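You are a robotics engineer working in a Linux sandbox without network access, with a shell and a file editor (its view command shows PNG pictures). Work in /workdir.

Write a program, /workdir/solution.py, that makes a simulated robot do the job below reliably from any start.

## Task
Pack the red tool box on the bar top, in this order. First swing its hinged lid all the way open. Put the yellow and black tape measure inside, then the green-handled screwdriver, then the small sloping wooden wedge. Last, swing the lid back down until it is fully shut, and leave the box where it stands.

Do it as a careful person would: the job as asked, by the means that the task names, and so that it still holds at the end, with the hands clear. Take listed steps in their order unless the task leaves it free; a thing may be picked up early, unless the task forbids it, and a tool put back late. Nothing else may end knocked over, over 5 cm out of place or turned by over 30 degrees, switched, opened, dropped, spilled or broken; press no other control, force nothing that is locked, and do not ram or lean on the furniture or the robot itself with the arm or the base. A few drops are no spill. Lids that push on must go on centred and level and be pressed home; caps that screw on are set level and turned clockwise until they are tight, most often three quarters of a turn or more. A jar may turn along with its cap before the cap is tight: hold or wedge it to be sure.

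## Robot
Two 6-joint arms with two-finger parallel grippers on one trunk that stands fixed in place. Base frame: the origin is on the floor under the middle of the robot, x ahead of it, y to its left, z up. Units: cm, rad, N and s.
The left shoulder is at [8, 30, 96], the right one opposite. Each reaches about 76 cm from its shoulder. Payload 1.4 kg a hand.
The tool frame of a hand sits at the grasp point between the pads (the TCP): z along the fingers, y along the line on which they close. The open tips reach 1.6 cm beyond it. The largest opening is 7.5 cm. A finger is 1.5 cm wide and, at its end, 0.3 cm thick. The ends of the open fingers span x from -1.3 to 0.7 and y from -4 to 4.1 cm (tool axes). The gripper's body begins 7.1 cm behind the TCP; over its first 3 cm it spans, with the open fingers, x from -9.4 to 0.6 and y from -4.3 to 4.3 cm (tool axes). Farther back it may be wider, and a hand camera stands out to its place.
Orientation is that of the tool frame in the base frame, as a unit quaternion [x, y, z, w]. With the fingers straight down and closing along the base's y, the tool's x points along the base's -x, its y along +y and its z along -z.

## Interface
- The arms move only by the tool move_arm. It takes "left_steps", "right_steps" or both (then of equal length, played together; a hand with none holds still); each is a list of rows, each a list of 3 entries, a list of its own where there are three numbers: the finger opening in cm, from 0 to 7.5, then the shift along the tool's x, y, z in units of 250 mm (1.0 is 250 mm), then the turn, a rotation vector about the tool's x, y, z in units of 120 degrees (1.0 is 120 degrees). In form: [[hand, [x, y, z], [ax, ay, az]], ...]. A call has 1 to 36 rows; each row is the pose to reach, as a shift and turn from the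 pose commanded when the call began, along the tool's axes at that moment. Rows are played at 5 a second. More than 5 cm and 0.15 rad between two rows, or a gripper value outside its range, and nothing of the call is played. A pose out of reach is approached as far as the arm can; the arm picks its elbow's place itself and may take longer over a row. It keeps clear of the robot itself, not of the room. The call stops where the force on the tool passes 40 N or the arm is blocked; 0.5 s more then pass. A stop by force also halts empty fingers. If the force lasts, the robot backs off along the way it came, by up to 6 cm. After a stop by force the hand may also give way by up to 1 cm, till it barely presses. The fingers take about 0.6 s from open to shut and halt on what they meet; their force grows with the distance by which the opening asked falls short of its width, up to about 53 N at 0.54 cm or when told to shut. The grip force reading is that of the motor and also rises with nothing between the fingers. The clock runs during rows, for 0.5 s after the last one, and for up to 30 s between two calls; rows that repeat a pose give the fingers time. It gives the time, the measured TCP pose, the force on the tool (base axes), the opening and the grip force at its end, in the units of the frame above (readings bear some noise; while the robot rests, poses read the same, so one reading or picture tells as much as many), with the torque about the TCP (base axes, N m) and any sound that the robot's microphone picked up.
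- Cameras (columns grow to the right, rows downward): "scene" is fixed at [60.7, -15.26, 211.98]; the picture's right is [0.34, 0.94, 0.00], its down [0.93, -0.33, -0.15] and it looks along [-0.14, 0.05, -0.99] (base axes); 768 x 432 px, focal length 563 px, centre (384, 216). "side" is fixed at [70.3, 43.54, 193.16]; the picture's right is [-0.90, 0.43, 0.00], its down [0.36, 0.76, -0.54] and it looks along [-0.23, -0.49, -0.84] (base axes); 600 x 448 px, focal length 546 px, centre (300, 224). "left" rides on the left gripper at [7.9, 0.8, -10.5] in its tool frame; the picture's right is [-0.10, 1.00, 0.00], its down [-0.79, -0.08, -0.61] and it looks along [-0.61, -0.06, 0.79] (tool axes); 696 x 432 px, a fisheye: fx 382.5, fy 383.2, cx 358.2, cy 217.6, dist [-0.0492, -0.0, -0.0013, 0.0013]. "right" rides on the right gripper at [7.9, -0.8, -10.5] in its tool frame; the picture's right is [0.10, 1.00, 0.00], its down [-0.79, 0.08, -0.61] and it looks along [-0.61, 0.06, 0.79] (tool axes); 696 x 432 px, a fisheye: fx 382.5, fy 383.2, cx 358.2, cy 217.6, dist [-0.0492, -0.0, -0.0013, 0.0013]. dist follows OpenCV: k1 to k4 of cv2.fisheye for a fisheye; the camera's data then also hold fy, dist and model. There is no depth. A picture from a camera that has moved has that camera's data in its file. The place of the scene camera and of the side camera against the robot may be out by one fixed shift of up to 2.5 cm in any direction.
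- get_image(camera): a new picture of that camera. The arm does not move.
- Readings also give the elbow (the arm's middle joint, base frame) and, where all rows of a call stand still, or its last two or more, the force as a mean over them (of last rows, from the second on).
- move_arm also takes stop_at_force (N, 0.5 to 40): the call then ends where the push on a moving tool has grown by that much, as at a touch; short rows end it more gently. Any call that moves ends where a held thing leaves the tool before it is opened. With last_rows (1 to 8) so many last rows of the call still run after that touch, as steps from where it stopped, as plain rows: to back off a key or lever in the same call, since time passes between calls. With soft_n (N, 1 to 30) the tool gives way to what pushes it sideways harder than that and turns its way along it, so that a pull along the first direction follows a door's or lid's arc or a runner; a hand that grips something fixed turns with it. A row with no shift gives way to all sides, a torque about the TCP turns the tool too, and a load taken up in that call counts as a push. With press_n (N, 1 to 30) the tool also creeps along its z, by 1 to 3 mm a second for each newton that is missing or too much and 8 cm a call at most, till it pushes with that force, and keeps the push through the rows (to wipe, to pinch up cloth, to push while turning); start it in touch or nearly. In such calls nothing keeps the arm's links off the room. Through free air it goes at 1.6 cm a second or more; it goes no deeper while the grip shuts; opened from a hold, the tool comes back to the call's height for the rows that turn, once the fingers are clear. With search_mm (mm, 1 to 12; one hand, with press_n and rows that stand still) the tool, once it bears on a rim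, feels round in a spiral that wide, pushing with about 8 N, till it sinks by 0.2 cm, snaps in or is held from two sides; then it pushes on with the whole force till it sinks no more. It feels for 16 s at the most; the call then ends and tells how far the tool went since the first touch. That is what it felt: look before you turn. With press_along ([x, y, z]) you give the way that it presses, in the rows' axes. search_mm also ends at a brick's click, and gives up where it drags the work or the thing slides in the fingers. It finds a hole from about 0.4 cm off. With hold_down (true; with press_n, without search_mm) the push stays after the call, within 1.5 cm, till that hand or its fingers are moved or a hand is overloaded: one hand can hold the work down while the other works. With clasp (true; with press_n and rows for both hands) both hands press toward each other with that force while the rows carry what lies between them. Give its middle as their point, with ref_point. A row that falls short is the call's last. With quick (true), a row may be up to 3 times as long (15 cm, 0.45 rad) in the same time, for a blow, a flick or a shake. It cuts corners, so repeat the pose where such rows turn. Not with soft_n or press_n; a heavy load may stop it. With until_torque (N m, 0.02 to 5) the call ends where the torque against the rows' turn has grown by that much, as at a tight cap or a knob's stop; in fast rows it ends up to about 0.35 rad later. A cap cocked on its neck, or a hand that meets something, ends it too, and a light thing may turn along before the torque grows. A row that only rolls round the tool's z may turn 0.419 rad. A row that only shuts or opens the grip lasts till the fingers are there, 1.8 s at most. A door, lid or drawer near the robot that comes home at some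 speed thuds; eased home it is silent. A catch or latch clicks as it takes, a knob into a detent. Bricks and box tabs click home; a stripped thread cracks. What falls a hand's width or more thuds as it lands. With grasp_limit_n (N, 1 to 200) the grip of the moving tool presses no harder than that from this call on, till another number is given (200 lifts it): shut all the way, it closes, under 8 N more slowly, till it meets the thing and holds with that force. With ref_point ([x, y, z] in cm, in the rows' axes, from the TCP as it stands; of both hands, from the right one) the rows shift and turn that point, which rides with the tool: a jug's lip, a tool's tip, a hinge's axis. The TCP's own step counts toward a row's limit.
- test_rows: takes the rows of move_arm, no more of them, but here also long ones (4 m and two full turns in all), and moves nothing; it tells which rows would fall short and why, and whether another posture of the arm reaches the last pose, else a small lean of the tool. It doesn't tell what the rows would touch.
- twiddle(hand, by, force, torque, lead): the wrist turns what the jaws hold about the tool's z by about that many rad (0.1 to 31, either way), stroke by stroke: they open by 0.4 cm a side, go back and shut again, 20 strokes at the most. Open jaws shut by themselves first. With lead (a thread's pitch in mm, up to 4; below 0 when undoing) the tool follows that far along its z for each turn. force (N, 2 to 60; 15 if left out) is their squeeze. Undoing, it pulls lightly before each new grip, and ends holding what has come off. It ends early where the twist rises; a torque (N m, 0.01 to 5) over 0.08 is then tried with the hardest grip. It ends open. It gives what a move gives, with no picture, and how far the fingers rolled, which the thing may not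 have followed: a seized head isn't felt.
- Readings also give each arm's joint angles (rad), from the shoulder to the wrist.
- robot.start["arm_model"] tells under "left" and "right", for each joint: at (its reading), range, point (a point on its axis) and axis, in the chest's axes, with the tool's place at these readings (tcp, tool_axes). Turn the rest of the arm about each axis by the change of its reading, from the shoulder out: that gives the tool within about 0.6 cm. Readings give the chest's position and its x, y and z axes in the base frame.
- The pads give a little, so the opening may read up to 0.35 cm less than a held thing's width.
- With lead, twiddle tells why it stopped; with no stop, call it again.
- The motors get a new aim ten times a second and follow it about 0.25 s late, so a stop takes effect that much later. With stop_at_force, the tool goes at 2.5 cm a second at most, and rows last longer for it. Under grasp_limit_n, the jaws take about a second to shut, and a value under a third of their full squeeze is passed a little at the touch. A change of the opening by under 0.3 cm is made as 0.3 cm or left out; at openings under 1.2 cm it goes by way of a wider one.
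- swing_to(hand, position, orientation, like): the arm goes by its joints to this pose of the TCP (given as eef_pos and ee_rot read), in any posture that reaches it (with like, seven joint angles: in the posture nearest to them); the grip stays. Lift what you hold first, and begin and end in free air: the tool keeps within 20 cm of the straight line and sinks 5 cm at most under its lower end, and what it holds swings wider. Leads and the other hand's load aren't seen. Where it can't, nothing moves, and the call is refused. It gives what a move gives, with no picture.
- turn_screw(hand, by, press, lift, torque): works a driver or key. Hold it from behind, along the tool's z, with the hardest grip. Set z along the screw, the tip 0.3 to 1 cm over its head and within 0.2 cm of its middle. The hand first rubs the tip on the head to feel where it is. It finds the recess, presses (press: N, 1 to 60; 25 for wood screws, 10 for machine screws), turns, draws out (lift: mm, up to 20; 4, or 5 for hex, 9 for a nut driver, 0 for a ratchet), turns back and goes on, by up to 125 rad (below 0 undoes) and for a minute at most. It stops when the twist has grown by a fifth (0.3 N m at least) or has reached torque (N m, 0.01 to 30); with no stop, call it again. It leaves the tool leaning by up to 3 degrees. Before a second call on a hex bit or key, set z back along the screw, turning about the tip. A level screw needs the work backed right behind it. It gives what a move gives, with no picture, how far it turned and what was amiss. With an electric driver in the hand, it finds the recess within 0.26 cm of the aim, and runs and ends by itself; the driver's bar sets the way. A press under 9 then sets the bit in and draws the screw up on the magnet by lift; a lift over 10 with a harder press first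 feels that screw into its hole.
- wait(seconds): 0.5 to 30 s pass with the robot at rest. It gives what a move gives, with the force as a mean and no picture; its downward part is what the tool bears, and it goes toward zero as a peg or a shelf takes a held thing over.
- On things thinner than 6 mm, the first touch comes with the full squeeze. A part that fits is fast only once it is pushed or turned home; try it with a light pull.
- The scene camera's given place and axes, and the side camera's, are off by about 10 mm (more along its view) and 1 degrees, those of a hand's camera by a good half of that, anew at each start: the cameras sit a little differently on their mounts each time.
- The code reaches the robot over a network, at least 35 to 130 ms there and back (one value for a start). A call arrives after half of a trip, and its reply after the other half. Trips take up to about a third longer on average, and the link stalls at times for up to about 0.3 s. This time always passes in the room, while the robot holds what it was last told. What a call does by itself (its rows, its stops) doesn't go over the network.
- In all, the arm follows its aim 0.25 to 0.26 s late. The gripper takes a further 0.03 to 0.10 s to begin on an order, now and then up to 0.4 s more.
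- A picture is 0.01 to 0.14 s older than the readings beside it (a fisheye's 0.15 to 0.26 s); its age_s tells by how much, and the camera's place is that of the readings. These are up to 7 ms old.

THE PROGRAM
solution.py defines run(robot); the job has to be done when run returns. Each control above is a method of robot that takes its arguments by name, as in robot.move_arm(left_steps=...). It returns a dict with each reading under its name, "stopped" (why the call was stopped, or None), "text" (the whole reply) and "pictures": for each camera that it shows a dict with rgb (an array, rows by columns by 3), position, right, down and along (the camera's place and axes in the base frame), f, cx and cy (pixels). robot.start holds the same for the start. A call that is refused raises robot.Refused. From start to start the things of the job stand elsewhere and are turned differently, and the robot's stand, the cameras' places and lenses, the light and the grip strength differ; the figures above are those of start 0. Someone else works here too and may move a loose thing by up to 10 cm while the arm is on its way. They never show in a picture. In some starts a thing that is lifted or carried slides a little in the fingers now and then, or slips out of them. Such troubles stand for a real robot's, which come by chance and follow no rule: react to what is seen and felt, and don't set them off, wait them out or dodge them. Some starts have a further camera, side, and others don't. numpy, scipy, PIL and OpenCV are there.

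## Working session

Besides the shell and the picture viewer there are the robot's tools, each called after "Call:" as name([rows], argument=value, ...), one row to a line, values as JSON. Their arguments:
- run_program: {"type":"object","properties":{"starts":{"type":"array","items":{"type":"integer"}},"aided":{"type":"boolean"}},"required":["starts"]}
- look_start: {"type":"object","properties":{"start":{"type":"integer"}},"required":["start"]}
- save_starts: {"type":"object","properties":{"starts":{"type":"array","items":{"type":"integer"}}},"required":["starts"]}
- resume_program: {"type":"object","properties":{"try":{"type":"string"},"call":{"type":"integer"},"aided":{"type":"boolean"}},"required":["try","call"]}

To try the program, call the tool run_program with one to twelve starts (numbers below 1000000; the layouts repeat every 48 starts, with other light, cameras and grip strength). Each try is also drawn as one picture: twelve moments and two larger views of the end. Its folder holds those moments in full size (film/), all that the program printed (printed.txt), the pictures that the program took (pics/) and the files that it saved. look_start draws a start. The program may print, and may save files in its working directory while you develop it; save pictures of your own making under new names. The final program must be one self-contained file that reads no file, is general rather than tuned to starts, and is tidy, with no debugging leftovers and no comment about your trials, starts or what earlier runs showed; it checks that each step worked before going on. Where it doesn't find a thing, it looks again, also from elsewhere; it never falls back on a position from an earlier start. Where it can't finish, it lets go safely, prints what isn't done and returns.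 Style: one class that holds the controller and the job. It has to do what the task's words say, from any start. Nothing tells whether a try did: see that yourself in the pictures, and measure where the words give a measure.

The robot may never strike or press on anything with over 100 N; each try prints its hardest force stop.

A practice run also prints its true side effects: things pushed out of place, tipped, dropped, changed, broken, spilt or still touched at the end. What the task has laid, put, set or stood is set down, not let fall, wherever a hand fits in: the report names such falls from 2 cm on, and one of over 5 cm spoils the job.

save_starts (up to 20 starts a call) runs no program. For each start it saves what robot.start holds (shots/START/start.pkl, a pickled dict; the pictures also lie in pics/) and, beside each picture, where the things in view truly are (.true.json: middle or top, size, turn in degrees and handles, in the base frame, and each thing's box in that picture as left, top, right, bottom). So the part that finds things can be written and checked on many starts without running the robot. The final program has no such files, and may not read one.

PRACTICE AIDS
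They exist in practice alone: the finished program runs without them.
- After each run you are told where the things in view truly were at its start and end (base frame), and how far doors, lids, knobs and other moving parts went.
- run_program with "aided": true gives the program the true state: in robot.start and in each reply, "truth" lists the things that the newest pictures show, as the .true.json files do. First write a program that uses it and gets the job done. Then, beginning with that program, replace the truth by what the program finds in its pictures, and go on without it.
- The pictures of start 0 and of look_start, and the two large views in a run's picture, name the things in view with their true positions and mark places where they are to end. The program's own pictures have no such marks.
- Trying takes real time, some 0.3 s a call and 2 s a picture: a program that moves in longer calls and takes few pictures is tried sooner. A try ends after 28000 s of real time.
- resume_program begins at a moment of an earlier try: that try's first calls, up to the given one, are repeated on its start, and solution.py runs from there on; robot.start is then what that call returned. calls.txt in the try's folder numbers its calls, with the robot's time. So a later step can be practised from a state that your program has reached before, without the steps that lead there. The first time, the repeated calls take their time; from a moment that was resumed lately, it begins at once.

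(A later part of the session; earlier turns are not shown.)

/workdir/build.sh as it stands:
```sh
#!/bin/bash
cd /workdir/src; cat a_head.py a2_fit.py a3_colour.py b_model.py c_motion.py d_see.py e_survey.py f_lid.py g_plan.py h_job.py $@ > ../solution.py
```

```bash
cd /workdir && for r in 036_start351111 036_start356444; do echo == $r; grep -E "sight\(view, tape|confirm|< plan|inspect|picture [0-9]+ s" runs/$r/trace.txt | cut -c1-150 | sed -n 1,32p; done; cat src/g_plan.py
```

```text
== 036_start351111
[  9   12.2]   picture 2 scene
[ 10   12.2]   picture 3 side
[ 12   19.0]   = sight(view, tape measure) -> False  (4s cpu)
[ 14   26.6]   = sight(view, tape measure) -> False  
[ 72  168.2]     > inspect(left, arr(18, 3), 53.69, 10)
[ 74  170.5]     < inspect -> view  
[ 76  173.5]     = sight(view, tape measure) -> False  (3s cpu)
[ 77  173.5]     = sight(view, tape measure) -> False  (3s cpu)
[ 78  173.5]     = sight(view, tape measure) -> False  
[ 79  173.5]     picture 24 scene
[ 79  173.5]     = sight(view, tape measure) -> True <[57.27 43.29 92.08] z[ 0. -0.  1.]> yaw 162 
[ 79  173.5]     > inspect(left, arr(9, 3), 30, 30)
[ 81  184.3]     < inspect -> view  
[ 81  184.3]     = sight(view, tape measure) -> True <[57.06 48.12 92.06] z[0. 0. 1.]> yaw -120 (2s cpu)
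[ 81  184.3]   < plan -> move(left direct cost 4.3)  (9s cpu)
[ 84  214.7]       = sight(view, tape measure) -> True <[57.14 47.79 91.68] z[ 0.   -0.01  1.  ]> yaw -120 
[ 84  214.7]     = confirm(left, tape measure) -> True  
[ 87  217.9]       = sight(view, tape measure) -> True <[57.15 47.86 91.79] z[ 0.   -0.01  1.  ]> yaw -120 
[ 87  217.9]     = confirm(left, tape measure) -> True  
[ 91  224.1]     = sight(view, tape measure) -> True <[57.36 48.16 91.76] z[ 0.   -0.01  1.  ]> yaw -122 
[ 91  224.1]   < plan -> move(left direct cost 4.2)  (8s cpu)
[ 94  250.0]       = sight(view, tape measure) -> True <[57.33 48.04 91.72] z[ 0.   -0.01  1.  ]> yaw -122 
[ 94  250.0]     = confirm(left, tape measure) -> True  
[ 99  254.7]       = sight(view, tape measure) -> True <[57.22 48.31 91.68] z[ 0.   -0.01  1.  ]> yaw -121 
[ 99  254.7]     = confirm(left, tape measure) -> True  
[101  256.1]       = sight(view, tape measure) -> True <[57.2  48.27 91.72] z[ 0.   -0.01  1.  ]> yaw -121 
[101  256.1]     = confirm(left, tape measure) -> True  
[115  290.7]     = sight(view, tape measure) -> False <[70.02 15.43 93.6 ] z[-0.39  0.01  0.92]> yaw 178 
[118  297.6]     = sight(view, tape measure) -> False <[70.02 15.43 93.6 ] z[-0.39  0.01  0.92]> yaw 178 
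[119  297.6]     = sight(view, tape measure) -> False <[70.02 15.43 93.6 ] z[-0.39  0.01  0.92]> yaw 178 
[120  297.6]     picture 35 scene
[120  297.6]     = sight(view, tape measure) -> False <[70.02 15.43 93.6 ] z[-0.39  0.01  0.92]> yaw 178 
== 036_start356444
[  9   11.8]   picture 2 scene
[ 10   11.8]   picture 3 side
[ 12   18.4]   = sight(view, tape measure) -> False  (4s cpu)
[ 14   25.4]   = sight(view, tape measure) -> False  
[ 68  162.0]     > inspect(left, arr(18, 3), 43.14, 10)
[ 70  164.5]     < inspect -> view  
[ 72  167.8]     = sight(view, tape measure) -> False  (4s cpu)
[ 73  167.8]     = sight(view, tape measure) -> False  (4s cpu)
[ 74  167.8]     = sight(view, tape measure) -> False  
[ 75  167.8]     picture 24 scene
[ 75  167.8]     = sight(view, tape measure) -> True <[58.14 44.34 91.84] z[0. 0. 1.]> yaw -172 
[ 75  167.8]     > inspect(left, arr(9, 3), 30, 30)
[ 77  179.5]     < inspect -> view  
[ 77  179.5]     = sight(view, tape measure) -> True <[57.64 44.65 91.7 ] z[-0. -0.  1.]> yaw -173 
[ 77  179.5]   < plan -> move(left direct cost 0.4)  (9s cpu)
[ 80  209.3]       = sight(view, tape measure) -> True <[57.54 44.58 91.69] z[-0.   -0.01  1.  ]> yaw -174 
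[ 80  209.3]     = confirm(left, tape measure) -> True  
[ 88  216.2]       = sight(view, tape measure) -> True <[57.53 44.46 91.75] z[ 0.   -0.01  1.  ]> yaw -170 
[ 88  216.2]     = confirm(left, tape measure) -> True  
[ 91  218.5]       = sight(view, tape measure) -> True <[57.5  44.59 91.77] z[ 0.   -0.01  1.  ]> yaw -171 
[ 91  218.5]     = confirm(left, tape measure) -> True  
[ 93  220.1]       = sight(view, tape measure) -> True <[57.56 44.77 91.9 ] z[-0.   -0.01  1.  ]> yaw -171 
[ 93  220.1]     = confirm(left, tape measure) -> True  
[ 98  224.0]       = sight(view, tape measure) -> True <[57.52 44.6  91.67] z[ 0.   -0.01  1.  ]> yaw -171 
[ 98  224.0]     = confirm(left, tape measure) -> True  
[112  262.2]     = sight(view, tape measure) -> False <[68.5  15.68 92.99] z[-0.13 -0.02  0.99]> yaw -171 
[115  268.4]     = sight(view, tape measure) -> False <[68.5  15.68 92.99] z[-0.13 -0.02  0.99]> yaw -171 
[116  268.4]     = sight(view, tape measure) -> False <[68.5  15.68 92.99] z[-0.13 -0.02  0.99]> yaw -171 
[117  268.4]   < plan -> move(right direct cost 3.7)  (3s cpu)
[120  281.5]     = confirm(right, screwdriver) -> True  
[122  283.4]     = confirm(right, screwdriver) -> True  
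[139  326.9]     picture 40 scene
    # ------------------------------------------------------------ planning the way of a thing
    # A grasp is a row of pitch (degrees), flip (0 or 1), place along the thing and two skews (each -1 to 1).

    def some_grasps(self, count):
        """So many grasps at random."""
        grasps = self.random.uniform([-55, 0, -1, -1, -1], [55, 2, 1, 1, 1], (count, 5))
        grasps[:, 1] //= 1
        return grasps

    @staticmethod
    def grasping(thing, grasps):
        """For grasps of a thing as it lies: the tool's poses, how far it backs off to be over the thing, how awkward
        they are, and the thing's pose in the hand once the fingers have set it straight."""
        point, leeway, axis, width, play = min(thing.grips,
                                               key=lambda grip: grip[3] + 20 * abs(thing.pose[2, :3] @ grip[2]))
        across, opening = thing.pose[:3, :3] @ axis, min(width + 2.3, WIDE)
        pitch, flip, along, yaw, roll = np.clip(grasps, [-55, 0, -1, -1, -1], [55, 1, 1, 1, 1]).T
        points = point + np.outer(leeway * along, [1, 0, 0])
        straight = shift(carry(thing.pose, points)) @ turn(2, np.arctan2(-across[0], across[1]))
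        facing = aim(0, pitch, 180 * flip)
        tools = straight @ turn(2, radians(play * yaw)) @ turn(0, radians(play * roll / 2)) @ facing
        ends = carry(tools, [(-0.4, 0, TIP), (0.7, 0, TIP)])[..., 2].min(1)
        lifts = short(ends, lowest(thing.pose, thing) + 0.25)
        raised = shift(0, 0, lifts / tools[:, 2, 2])
        return Record(tools=tools @ raised, holds=inv(straight @ facing @ raised) @ thing.pose,
                      width=width, opening=opening, parting=min(width + 1.3, WIDE),
                      over=(carry(thing.pose, thing.corners)[:, 2].max() + 0.6 - ends - lifts) / -tools[:, 2, 2],
                      costs=(pitch / 70) ** 2 + play * (0.05 * abs(yaw) + 0.06 * abs(roll)) + 0.3 * along ** 2)

    def strain(self, arm, tools, approaches, load=None, **conditions):
        """How tight it is for an arm at tool poses and on the approach to them."""
        q = np.array([self.joints(arm, poses) for poses in (tools, approaches)])
        slack = self.slack(arm, q).min(0)
        clear, heights, able = np.zeros(len(tools)), np.zeros(len(tools)), slack > -0.15
        if able.any():
            rooms = [self.room(arm, angles[able], load=load and (load[0], load[1][able]), **conditions) for angles in q]
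            clear[able], heights[able] = np.min(rooms, 0)
        return self.tightness(slack, np.maximum(clear, -3), heights) + 40 * ~able

    def taking(self, arm, thing, grasps, moves=np.eye(4)):
        """The costs of grasps where a thing lies, or after moves of it over the top."""
        hold = self.grasping(thing, grasps)
        tools, gaps = moves @ hold.tools, []
        parts = [balls for _, balls in arm_balls(hold.opening)]
        for balls, blocks in ((np.vstack(parts[3:6]), thing.blocks), (np.vstack(parts[3:]), thing.spare)):
            points = carry(inv(thing.pose) @ hold.tools, balls[:, :3])
            gaps += [(distance(points, shift(middle), half) - balls[:, 3]).min(1) for middle, half in blocks]
        approaches = tools @ shift(0, 0, -hold.over - 2)
        return (hold.costs + self.tightness(1, np.min(gaps, 0) + 0.5, 1)
                + self.strain(arm, tools, approaches, opening=hold.opening, ignore=("arm", thing.name)))

    def landings(self, arm, thing, holds, opening, tries, spot=None, extra=None, loyalty=0.0):
        """Ways to set a thing down in the box, or at a spot on the top, so many for each of some holds, the best first.

        extra gives further costs for the thing's poses; loyalty keeps the ways apart, each near where it began."""
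        frame, floor = (level(self.box), self.box[2, 3] + FLOOR) if spot is None else (spot, TOP)
        lying = inv(level(thing.pose)) @ thing.pose
        ends = grid((-0.4, 0.7), (-opening / 2, opening / 2), (TIP,))

        def place(values):
            x, y, yaw, tilt_x, tilt_y, lift, number = values.T[:7]
            poses = frame @ shift(x, y, 0) @ turn(2, yaw) @ turn(0, tilt_x) @ turn(1, tilt_y) @ lying
            tools = poses @ inv(holds)[number.astype(int)]
            bottom = np.minimum(lowest(poses, thing), carry(tools, ends)[..., 2].min(1))
            raised = shift(0, 0, floor + short(-lift, 0) - bottom)
            return raised @ poses, raised @ tools

        def rate(values):
            poses, tools = place(values)
            drops = short(lying[2, 3] - lowest(lying, thing) + floor, poses[:, 2, 3])
            costs = (drops + 2 * short(1.2, drops) + 10 * short(3, drops) + norm(values[:, 3:5] * thing.tippy, axis=1)
                     + 8 * (opening == WIDE) * abs(tools[:, 2, 1]))
            if spot is None:
                extent = abs(carry(inv(self.box) @ poses, thing.balls[:, :3])[..., :2]).max(1)
                costs += 10 * short([18, 8.4], extent).sum(1)
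            else:
                costs += norm(values[:, :3] * [1, 1, 10], axis=1)
            return costs + self.strain(arm, tools, shift(0, 0, 3) @ tools, (thing, holds[values[:, 6].astype(int)]),
                                       opening=opening, ignore=("arm", thing.name))

        def full_rate(values):
            return (rate(values) + loyalty * norm(values[:, :2] - values[:, 7:], axis=1)
                    + (extra(place(values)[0]) if extra else 0))

        span = np.array([16, 7, np.pi, 0.4, 0.4, 1, 0]) if spot is None else np.array([1, 1, 0.1, 0.3, 0.3, 0.5, 0])
        samples = self.random.uniform(-span, span, (len(holds), 250 * tries, 7))
        samples[..., 6] = np.arange(len(holds))[:, None]
        best = np.argsort(rate(samples.reshape(-1, 7)).reshape(len(holds), -1))[:, :tries, None]
        samples = np.take_along_axis(samples, best, 1).reshape(-1, 7)
        values = climb(self.random, full_rate, np.c_[samples, samples[:, :2]],
                       np.r_[np.minimum(span, [2, 1.5, 0.3, 0.15, 0.15, 0.6, 0]), 0, 0], 20, brood=10)[0]
        poses, tools = place(values)
        return Record(poses=poses, tools=tools, numbers=values[:, 6].astype(int), costs=rate(values))

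    def stowing(self, arm, thing):
        """A function that gives, for grasps, the cost of setting a thing down in the box with them."""
        hold, table = self.grasping(thing, PLAIN_GRASPS), np.full(len(PLAIN_GRASPS), 99.0)
        landings = self.landings(arm, thing, hold.holds, hold.parting, 5)
        np.minimum.at(table, landings.numbers, landings.costs)
        return lambda grasps: np.where(grasps[:, 1], *[np.interp(grasps[:, 0], PLAIN_GRASPS[::2, 0], table[flip::2])
                                                       for flip in (1, 0)])

    def foresight(self, thing):
        """A function that gives, for poses of a thing in the box, what it then costs to set down the later things."""
        pools = []
        for later in self.things[[other.name for other in self.things].index(thing.name) + 1:]:
            later, balls, costs = Record(**{**vars(later), "pose": shift(0, 0, TOP)}), [], []
            hold = self.grasping(later, PLAIN_GRASPS[abs(PLAIN_GRASPS[:, 0]) > 10])
            hand = np.vstack([part for _, part in arm_balls(hold.parting)[4:]])
            for arm in self.arms:
                found = self.landings(arm, later, hold.holds, hold.parting, 6, loyalty=0.5)
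                balls.extend(np.hstack([carry(found.tools, hand[:, :3]), carry(found.poses, later.balls[:, :3])]))
                costs.extend(found.costs)
            best = np.argsort(costs)[:50]
            pools.append((np.array(balls)[best], np.r_[hand[:, 3], later.balls[:, 3]], np.array(costs)[best]))

        def rate(poses):
            total = 0
            for points, radii, costs in pools:
                gaps = np.min([distance(points.reshape(-1, 3), poses @ shift(middle), half)
                               for middle, half in thing.blocks], 0)
                costs = costs + 3 * short((gaps.reshape(len(poses), len(costs), -1) - radii).min(2), 0.6)
                total -= np.log(np.exp(-1.5 * costs).sum(1) + 1e-30) / 1.5
            return total

        return rate

    def vacancy(self, thing):
        """A function that gives, for moves of a thing over the top, how much room it then has.

        Room counts from all that doesn't look like bare top; the edge and what is known may be somewhat nearer."""
        corner = np.array([self.edge() - 5, self.box[1, 3] - 55, TOP])
        cells = corner + grid(range(45), range(125), (0,))
        others = [(pose, half) for name, pose, half in self.blocks(self.left)
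                  if name not in ("arm", "trunk", "lid", thing.name)]
        others.append((self.box, (20, 10, 9)))
        bare = np.min([distance(cells, *block) for block in others + [bound(thing.pose, thing.balls)]], 0) < 6
        bare |= cells[:, 0] < self.edge() + 2
        for view in self.left.views + self.right.views:
            taken = opened(np.any(list(vars(view.masks).values()), 0), 5) | view.hidden
            camera = self.tool(view.arm, view.q) @ view.arm.mount
            bare |= ~sample(taken, project(view.picture, carry(inv(camera), cells)))
        bare = bare.reshape(45, 125)
        bare[-1], bare[:, [0, -1]] = False, False
        gaps = np.subtract(*[cv2.distanceTransform(mask.astype("u1"), cv2.DIST_L2, 5) for mask in (bare, ~bare)])

        def rate(moves):
            points = carry(moves @ thing.pose, thing.balls[:, :3])
            rooms = [sample(gaps, (points - corner)[..., 1::-1])] + [2 + distance(points, *block) for block in others]
            inland = (moves @ thing.pose)[:, 0, 3] - self.edge() - 2
            return np.minimum((np.min(rooms, 0) - thing.balls[:, 3]).min(1), 1.5 * inland)

        return rate

    def dragging(self, arm, thing, drags, roll):
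        """For drags with the fingertips pressed on a thing: the tool's first poses, the opening, costs and moves.

        A drag is a row of the way along x and y, and of the fingers' heading and tilt (degrees).  Two tips keep the
        thing from turning but only hold while they are steep; a hand that is rolled aside drags with one."""
        opening, most = (0, 55) if roll else (0.6 * thing.grips[0][3], 40)
        x, y, heading, tilt = np.clip(drags, [-20, -20, -360, -most], [20, 20, 360, most]).T
        moves, middle = shift(x, y, 0), carry(thing.pose, thing.grips[0][0])
        faces = solid(carry(thing.pose, thing.corners)).faces
        faces = faces[faces[:, 2] > 0.1]
        top = middle - [0, 0, (faces @ [*middle, 1] / faces[:, 2]).max()]
        starts = shift(top - 0.4 * unit(moves[:, :3, 3])) @ aim(heading, tilt, roll) @ shift(-0.2, 0, -TIP)
        costs = sum(self.strain(arm, tools, shift(0, 0, 4) @ tools, opening=opening, ignore=("arm", thing.name))
                    for tools in (starts, moves @ starts))
        return Record(starts=starts, opening=opening, moves=moves,
                      costs=0.4 * costs + 0.08 * np.hypot(x, y) + (tilt / 45) ** 2 + 2 * bool(roll))

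    def plan(self, thing, failed):
        """The next move for a thing: into the box, or else to a spot from which that goes better.

        failed lists the kinds of move that have been tried in vain; each time makes them dearer."""
        stowing = {arm.name: self.stowing(arm, thing) for arm in self.arms}
        sway, here = np.array([10, 0, 0.4, 0.4, 0.4]), inv(level(thing.pose))

        def finish(arm, grasps, moves=np.eye(4)):
            return self.taking(arm, thing, grasps, moves) + stowing[arm.name](grasps)

        def best(rate, samples, spread, rounds):
            values, costs = climb(self.random, rate, samples, spread, rounds, 2 * rounds, 10)
            return values[:1], costs[0]

        def option(kind, cost, **details):
            return Record(kind=kind, cost=cost + 2 * failed.count(kind), **details)

        def direct(arm):
            grasp, cost = best(lambda grasps: finish(arm, grasps), self.some_grasps(500), sway, 10)
            return option(("direct", arm.name), cost, arm=arm, hold=self.grasping(thing, grasp), spot=None)

        def relay(arm, second, takes):
            def spots(values):
                return shift(values[:, 0], values[:, 1], TOP) @ turn(2, values[:, 2])

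            def rate(values):
                moves = spots(values) @ here
                return (0.5 * self.taking(arm, thing, values[:, 3:8])
                        + 0.5 * self.taking(arm, thing, values[:, 3:8] * [1, 1, 1, 0, 0], moves)
                        + finish(second, values[:, 8:], moves) + crowding(moves))

            places = [self.edge(), self.box[1, 3], 0] + self.random.uniform([3, -45, 0], [25, 50, 7], (30000, 3))
            places = places[vacancy(spots(places) @ here) > 2.4][:8000]
            samples = np.c_[places, self.random.choice(takes, len(places)), self.some_grasps(len(places))]
            values, cost = best(rate, samples, np.r_[2, 2, 0.2, sway, sway], 20)
            return option(("relay", arm.name), cost + 2, arm=arm, hold=self.grasping(thing, values[:, 3:8]),
                          spot=spots(values)[0])

        def drag(arm, roll):
            def rate(values):
                drags, grasps = self.dragging(arm, thing, values[:, :4], roll), values[:, 4:]
                later = np.min([self.taking(taker, thing, grasps, drags.moves)
                                + np.minimum(stowing[taker.name](grasps), 6) for taker in self.arms], 0)
                ways = [vacancy(shift(share * drags.moves[:, :3, 3])) for share in (0, 0.25, 0.5, 0.75)]
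                return drags.costs + later + crowding(drags.moves) + 10 * short(np.min(ways, 0), min(ways[0][0], 2.6))

            samples = self.random.uniform([-16, -14, -180, -55], [6, 14, 180, 55], (5000, 4))
            values, cost = best(rate, np.c_[samples, self.some_grasps(5000)], np.r_[2, 2, 12, 8, sway], 20)
            return option(("drag", arm.name, roll), cost + 2.5, arm=arm, hold=None,
                          drag=self.dragging(arm, thing, values[:, :4], roll))

        def crowding(moves):
            room = vacancy(moves)
            return 0.3 * short(room, 4.5) ** 2 + 30 * short(room, 2.6)

        moves = [direct(arm) for arm in self.arms]
        if min(move.cost for move in moves) > 4.5:
            vacancy, easiest = self.vacancy(thing), np.inf
            for arm in self.arms:
                takes, costs = climb(self.random, lambda grasps: self.taking(arm, thing, grasps),
                                     self.some_grasps(600), sway / 2, 4, 100, 4)
                easiest = min(easiest, costs[0])
                if costs[0] < 10:
                    moves += [relay(arm, second, takes[costs < costs[0] + 3]) for second in self.arms
                              if stowing[second.name](self.some_grasps(200)).min() < 10]
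            if min(move.cost for move in moves) > (7.5 if easiest > 2.5 or len(failed) > 2 else 25):
                nearer = self.left if thing.pose[1, 3] > 0 else self.right
                moves += [drag(nearer, roll) for roll in (0, 90, -90)]
        move = min(moves, key=lambda move: move.cost)
        if move.cost > 45:
            raise RuntimeError(f"the {thing.name} is out of reach")
        return move
```

```bash
cd /workdir && ./build.sh && python dev/lint.py; grep -nE "open\(|pickle|truth|trace|debug|print\(|import " solution.py; wc -l solution.py; cat src/a_head.py | head -60; cat src/f_lid.py
```

```text
once: ['as_matrix', 'prepend', 'indexing', 'qhull_options', 'map', 'fx', 'minlength', 'endpoint', '__init__', 'orientation', 'as_quat', 'like', 'items', 'filter', 'loss', 'f_scale', 'x_scale', 'index', 'next', 'pop']
no doc: ['run', '__init__']
1738 lines; >120: 0 >130: 0
6:from types import SimpleNamespace as Record
8:import cv2
9:import numpy as np
10:from numpy import radians
11:from numpy.linalg import inv, norm
12:from scipy.optimize import least_squares
13:from scipy.spatial import ConvexHull
14:from scipy.spatial.transform import Rotation
1142:        print(f"The {thing.name} left the hand over the box, but doesn't show in it.")
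1642:                print(f"The {thing.name} slipped out of the hand.")
1731:            print("Done: the box is packed and shut.")
1734:            print(f"Not done, as {trouble}:", ", ".join(name for name, _ in steps))
1738 solution.py
"""Packs the tool box: opens the lid, puts in tape measure, screwdriver and wedge, shuts the lid.

Lengths are in cm.  Poses are 4 x 4 matrices in the base frame; most helpers also take stacks of them.
The box frame has its origin under the middle of the box, x along the hinge and y toward the lid's lip.
"""
from types import SimpleNamespace as Record

import cv2
import numpy as np
from numpy import radians
from numpy.linalg import inv, norm
from scipy.optimize import least_squares
from scipy.spatial import ConvexHull
from scipy.spatial.transform import Rotation

# ---------------------------------------------------------------- geometry


def turn(axis, angle):
    """Rotation about the x (0), y (1) or z (2) axis."""
    angle = np.asarray(angle, float)
    pose = np.tile(np.eye(4), angle.shape + (1, 1))
    i, j = (axis + 1) % 3, (axis + 2) % 3
    pose[..., i, i] = pose[..., j, j] = np.cos(angle)
    pose[..., j, i] = np.sin(angle)
    pose[..., i, j] = -np.sin(angle)
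    return pose


def shift(*offset):
    """Translation, given as one vector or as x, y and z."""
    offset = np.asarray(offset[0]) if len(offset) == 1 else np.stack(np.broadcast_arrays(*offset), -1)
    pose = np.tile(np.eye(4), offset.shape[:-1] + (1, 1))
    pose[..., :3, 3] = offset
    return pose


def twist(vector):
    """Pose from a shift and a rotation vector."""
    vector = np.asarray(vector, float)
    pose = shift(vector[..., :3])
    pose[..., :3, :3] = Rotation.from_rotvec(vector[..., 3:6]).as_matrix()
    return pose


def untwist(pose):
    """Shift and rotation vector of a pose."""
    return np.concatenate([pose[..., :3, 3], Rotation.from_matrix(pose[..., :3, :3]).as_rotvec()], -1)


def aim(heading, tilt, roll=0):
    """Tool orientation: fingers tilted from straight down toward a heading, then rolled (degrees)."""
    return turn(2, radians(heading)) @ turn(1, np.pi - radians(tilt)) @ turn(2, radians(roll))


def carry(pose, points):
    """Points given in a pose's frame, in the frame outside it."""
    origin = pose[..., None, :3, 3] if pose.ndim > 2 else pose[:3, 3]
    return np.asarray(points, float) @ np.swapaxes(pose[..., :3, :3], -1, -2) + origin

    # ------------------------------------------------------------ the lid
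    # The left hand lifts it ajar by its lip; from there on the right hand has its end between the fingers.

    def hook(self, facing, angle, out, below=0.0):
        """The left tool's pose when its lower fingertip is so far out from the box's front, under the lip."""
        lip = (swung(angle) @ [0, 10.45, 12.6, 1])[..., :3]
        tip = shift(0.2, -np.sign(facing[2, 1]) * WIDE / 2, TIP)
        return self.box @ shift(lip) @ shift(0, out, -below) @ facing @ inv(tip)

    def cage(self, seat, angle, depth):
        """The right tool's pose when the lid's near end lies so deep between its fingers."""
        return self.box @ swung(angle) @ seat @ shift(0, 0, depth)

    def choose(self, arm, options, poses, checked):
        """The option whose poses the arm reaches with most to spare; the first few must be clear of things."""
        def merit(option):
            q = self.joints(arm, poses(option[0]))
            slack = self.slack(arm, q).min()
            clear = self.room(arm, q[:checked], touch=("lid", "box"))[0].min() if slack > -0.04 else 0
            return min(slack, 0.2) + 0.1 * min(clear, 2.5) - option[1] if clear > 0.5 else -np.inf

        best = max(options, key=merit)
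        if merit(best) == -np.inf:
            raise RuntimeError("the lid is out of reach")
        return best[0]

    def choose_facing(self):
        """The left tool's orientation, in the box frame, for lifting the lip."""
        options = [(aim(slant - 90, tilt, roll), 0.003 * abs(slant) + 0.004 * (88 - tilt))
                   for slant, tilt, roll in grid(range(-40, 41, 5), (88, 80), (90, -90))]
        return self.choose(self.left, options, lambda facing: np.array(
            [self.hook(facing, angle, out, 1) for angle, out in ((0, 5), (0, 0), (AJAR, 5), (AJAR + 4, -1))]), 3)

    def choose_seat(self):
        """The right tool's pose at the lid's end, in the lid's frame, for the whole swing."""
        options = [(shift(-20.3, HINGE[1] + radius, 15.35) @ aim(slant, 90, -90),
                    0.002 * abs(slant) + 0.01 * abs(radius - 16))
                   for radius, slant in grid((13, 14.5, 16, 17.5), range(-45, 46, 5))]
        steps = [(AJAR, -5), (AJAR, 2), (FULLY_OPEN, -5)] + [(angle, 2) for angle in range(AJAR - 4, FULLY_OPEN + 9, 8)]
        return self.choose(self.right, options, lambda seat: np.array([self.cage(seat, *step) for step in steps]), 1)

    def swing(self, arm, poses, angles, radius, pace):
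        """Moves through poses while bearing the lid at these angles, so far from its hinge."""
        q = self.joints(arm, poses)
        lifts = LID_MOMENT * np.sin(radians(LID_BALANCE - angles)) / radius
        forces = lifts[:, None] * (self.box @ swung(angles))[:, :3, 2]
        self.lid = angles[-1]
        return self.slack(arm, q).min() > -0.05 and self.play(arm, q, pace, forces, rest=2)

    def swing_hook(self, facing, first, last):
        """Bears the lid from one angle to another; the higher it is, the closer the fingertip keeps to its front."""
        angles = np.linspace(first, last, 12)
        outs = np.interp(angles, sorted((first, last)), (0.2, -0.3)) - self.deeper
        return self.swing(self.left, self.hook(facing, angles, outs), angles, 21.5, 1.0)

    def swing_cage(self, seat, first, last):
        """Takes the lid from one angle to another between the right fingers."""
        angles = np.linspace(first, last, 2 + int(abs(last - first) / 3))
        return self.swing(self.right, self.cage(seat, angles, 2), angles, seat[1, 3] - HINGE[1], 1.4)

    def aloft(self, arm):
        """How far a hand is over its goal: it rises without a load that it expects, and stays up on what it meets."""
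        return self.tool(arm)[2, 3] - self.tool(arm, arm.goal)[2, 3]

    def lift_lip(self, facing, angle):
        """Raises the lid to an angle with the left fingertip under its lip; goes deeper if it feels no weight."""
        arm = self.left
        if not self.travel(arm, self.joints(arm, self.hook(facing, self.lid, 5, 1.2))):
            return False
        view = self.look(arm)
        if not self.follow_box(view):
            self.follow_box(view, looses=(5,))
        start = max(self.lid, 0)
        for _ in range(4):
            for out, within in ((2, 0.15), (0.8, 0.15), (0.2 - self.deeper, 0.5)):
                if not self.slide(arm, self.hook(facing, start, out, 1.2), 1.0):
                    return False
                self.settle(arm, within)
            if not self.swing_hook(facing, start, angle):
                return False
            if self.aloft(arm) < 1.1:
                return True
            self.lid, self.deeper = start, min(self.deeper + 0.35, 1.1)
            self.slide(arm, self.hook(facing, angle, 4), 1.0, np.zeros(3))
        return False

    def lower_lip(self, facing):
        """Eases the lid home.  If the fingertip is caught on the rim, it lifts again, tips down and steps outward."""
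        arm = self.left
        self.swing_hook(facing, max(self.lid, 5), 4)
        bearing = arm.force
        for out, dip in ((0.6, 0), (1.0, 8), (1.5, 16), (2.1, 20)):
            tipped, out = turn(0, radians(dip)) @ facing, out - self.deeper
            for step in (out - 0.4, out):
                self.slide(arm, self.hook(tipped, 3.5, step), 0.6, bearing)
            self.slide(arm, self.hook(tipped, 0, out, 1.5), 0.4, np.zeros(3))
            if self.aloft(arm) < 0.9:
                break
        self.lid = 0.0

    def leave_lip(self):
        """Draws the left fingertip out from under the lip, and the arm back."""
        start = self.tool(self.left, self.left.goal)
        for out in (1, 6):
            self.slide(self.left, shift(out * self.box[:3, 1] - [0, 0, 0.7]) @ start, 1.2, np.zeros(3))
        self.park(self.left)

    def enter_cage(self, seat):
        """Slides the right fingers round the lid's end, where the hand's camera shows it."""
        arm = self.right
        for _ in range(2):
            if not (self.follow_box(self.look(arm), [1]) and self.lid > 9
                    and self.slide(arm, self.cage(seat, self.lid, -4))):
                return False
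            self.settle(arm, 0.25)
        if not self.slide(arm, self.cage(seat, self.lid, 2), 1.2):
            return False
        self.grip(arm, 6.5, gently=True)
        return True

    def leave_cage(self, seat):
        """Draws the right fingers off the lid's end, and the arm back."""
        arm = self.right
        arm.force = np.zeros(3)
        self.grip(arm, WIDE, gently=True)
        self.follow_box(self.look(arm))
        for depth in (2, -5):
            self.slide(arm, self.cage(seat, self.lid, depth), 1.2)
        self.park(arm)

    def open_lid(self):
        """Swings the lid up until it is seen to stand at its stop."""
        for _ in range(4):
            shut, seat = self.lid < 9, self.choose_seat()
            ready = self.travel(self.right, self.joints(self.right, self.cage(seat, max(self.lid, AJAR), -5)))
            facing = self.choose_facing() if shut else None
            if ready and shut:
                ready = self.lift_lip(facing, AJAR)
            caged = ready and self.enter_cage(seat) and self.swing_cage(seat, self.lid, min(self.lid + 5, FULLY_OPEN))
            if shut:
                if not caged and self.lid > 2:
                    self.lower_lip(facing)
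                self.leave_lip()
            if caged:
                self.swing_cage(seat, self.lid, FULLY_OPEN + 1)
                self.lid = FULLY_OPEN
                self.leave_cage(seat)
            self.park(self.right)
            self.check_box()
            if self.lid > FULLY_OPEN - 3:
                return
        raise RuntimeError("the lid didn't open")

    def shut_lid(self):
        """Swings the lid down until it is seen to be shut."""
        for _ in range(4):
            self.check_box()
            if self.lid < 0.9:
                return
            seat = self.choose_seat()
            if (self.travel(self.right, self.joints(self.right, self.cage(seat, self.lid, -5)))
                    and self.enter_cage(seat) and self.swing_cage(seat, self.lid, AJAR)):
                facing = self.choose_facing()
                hooked = self.lift_lip(facing, AJAR + 3)
                if not hooked:
                    self.leave_lip()
                    self.swing_cage(seat, self.lid, 3)
                left_sees = self.box
                self.leave_cage(seat)
                if hooked:
                    self.box = left_sees
                    self.lower_lip(facing)
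                    self.leave_lip()
            self.park(self.right)
        raise RuntimeError("the lid didn't shut")
```

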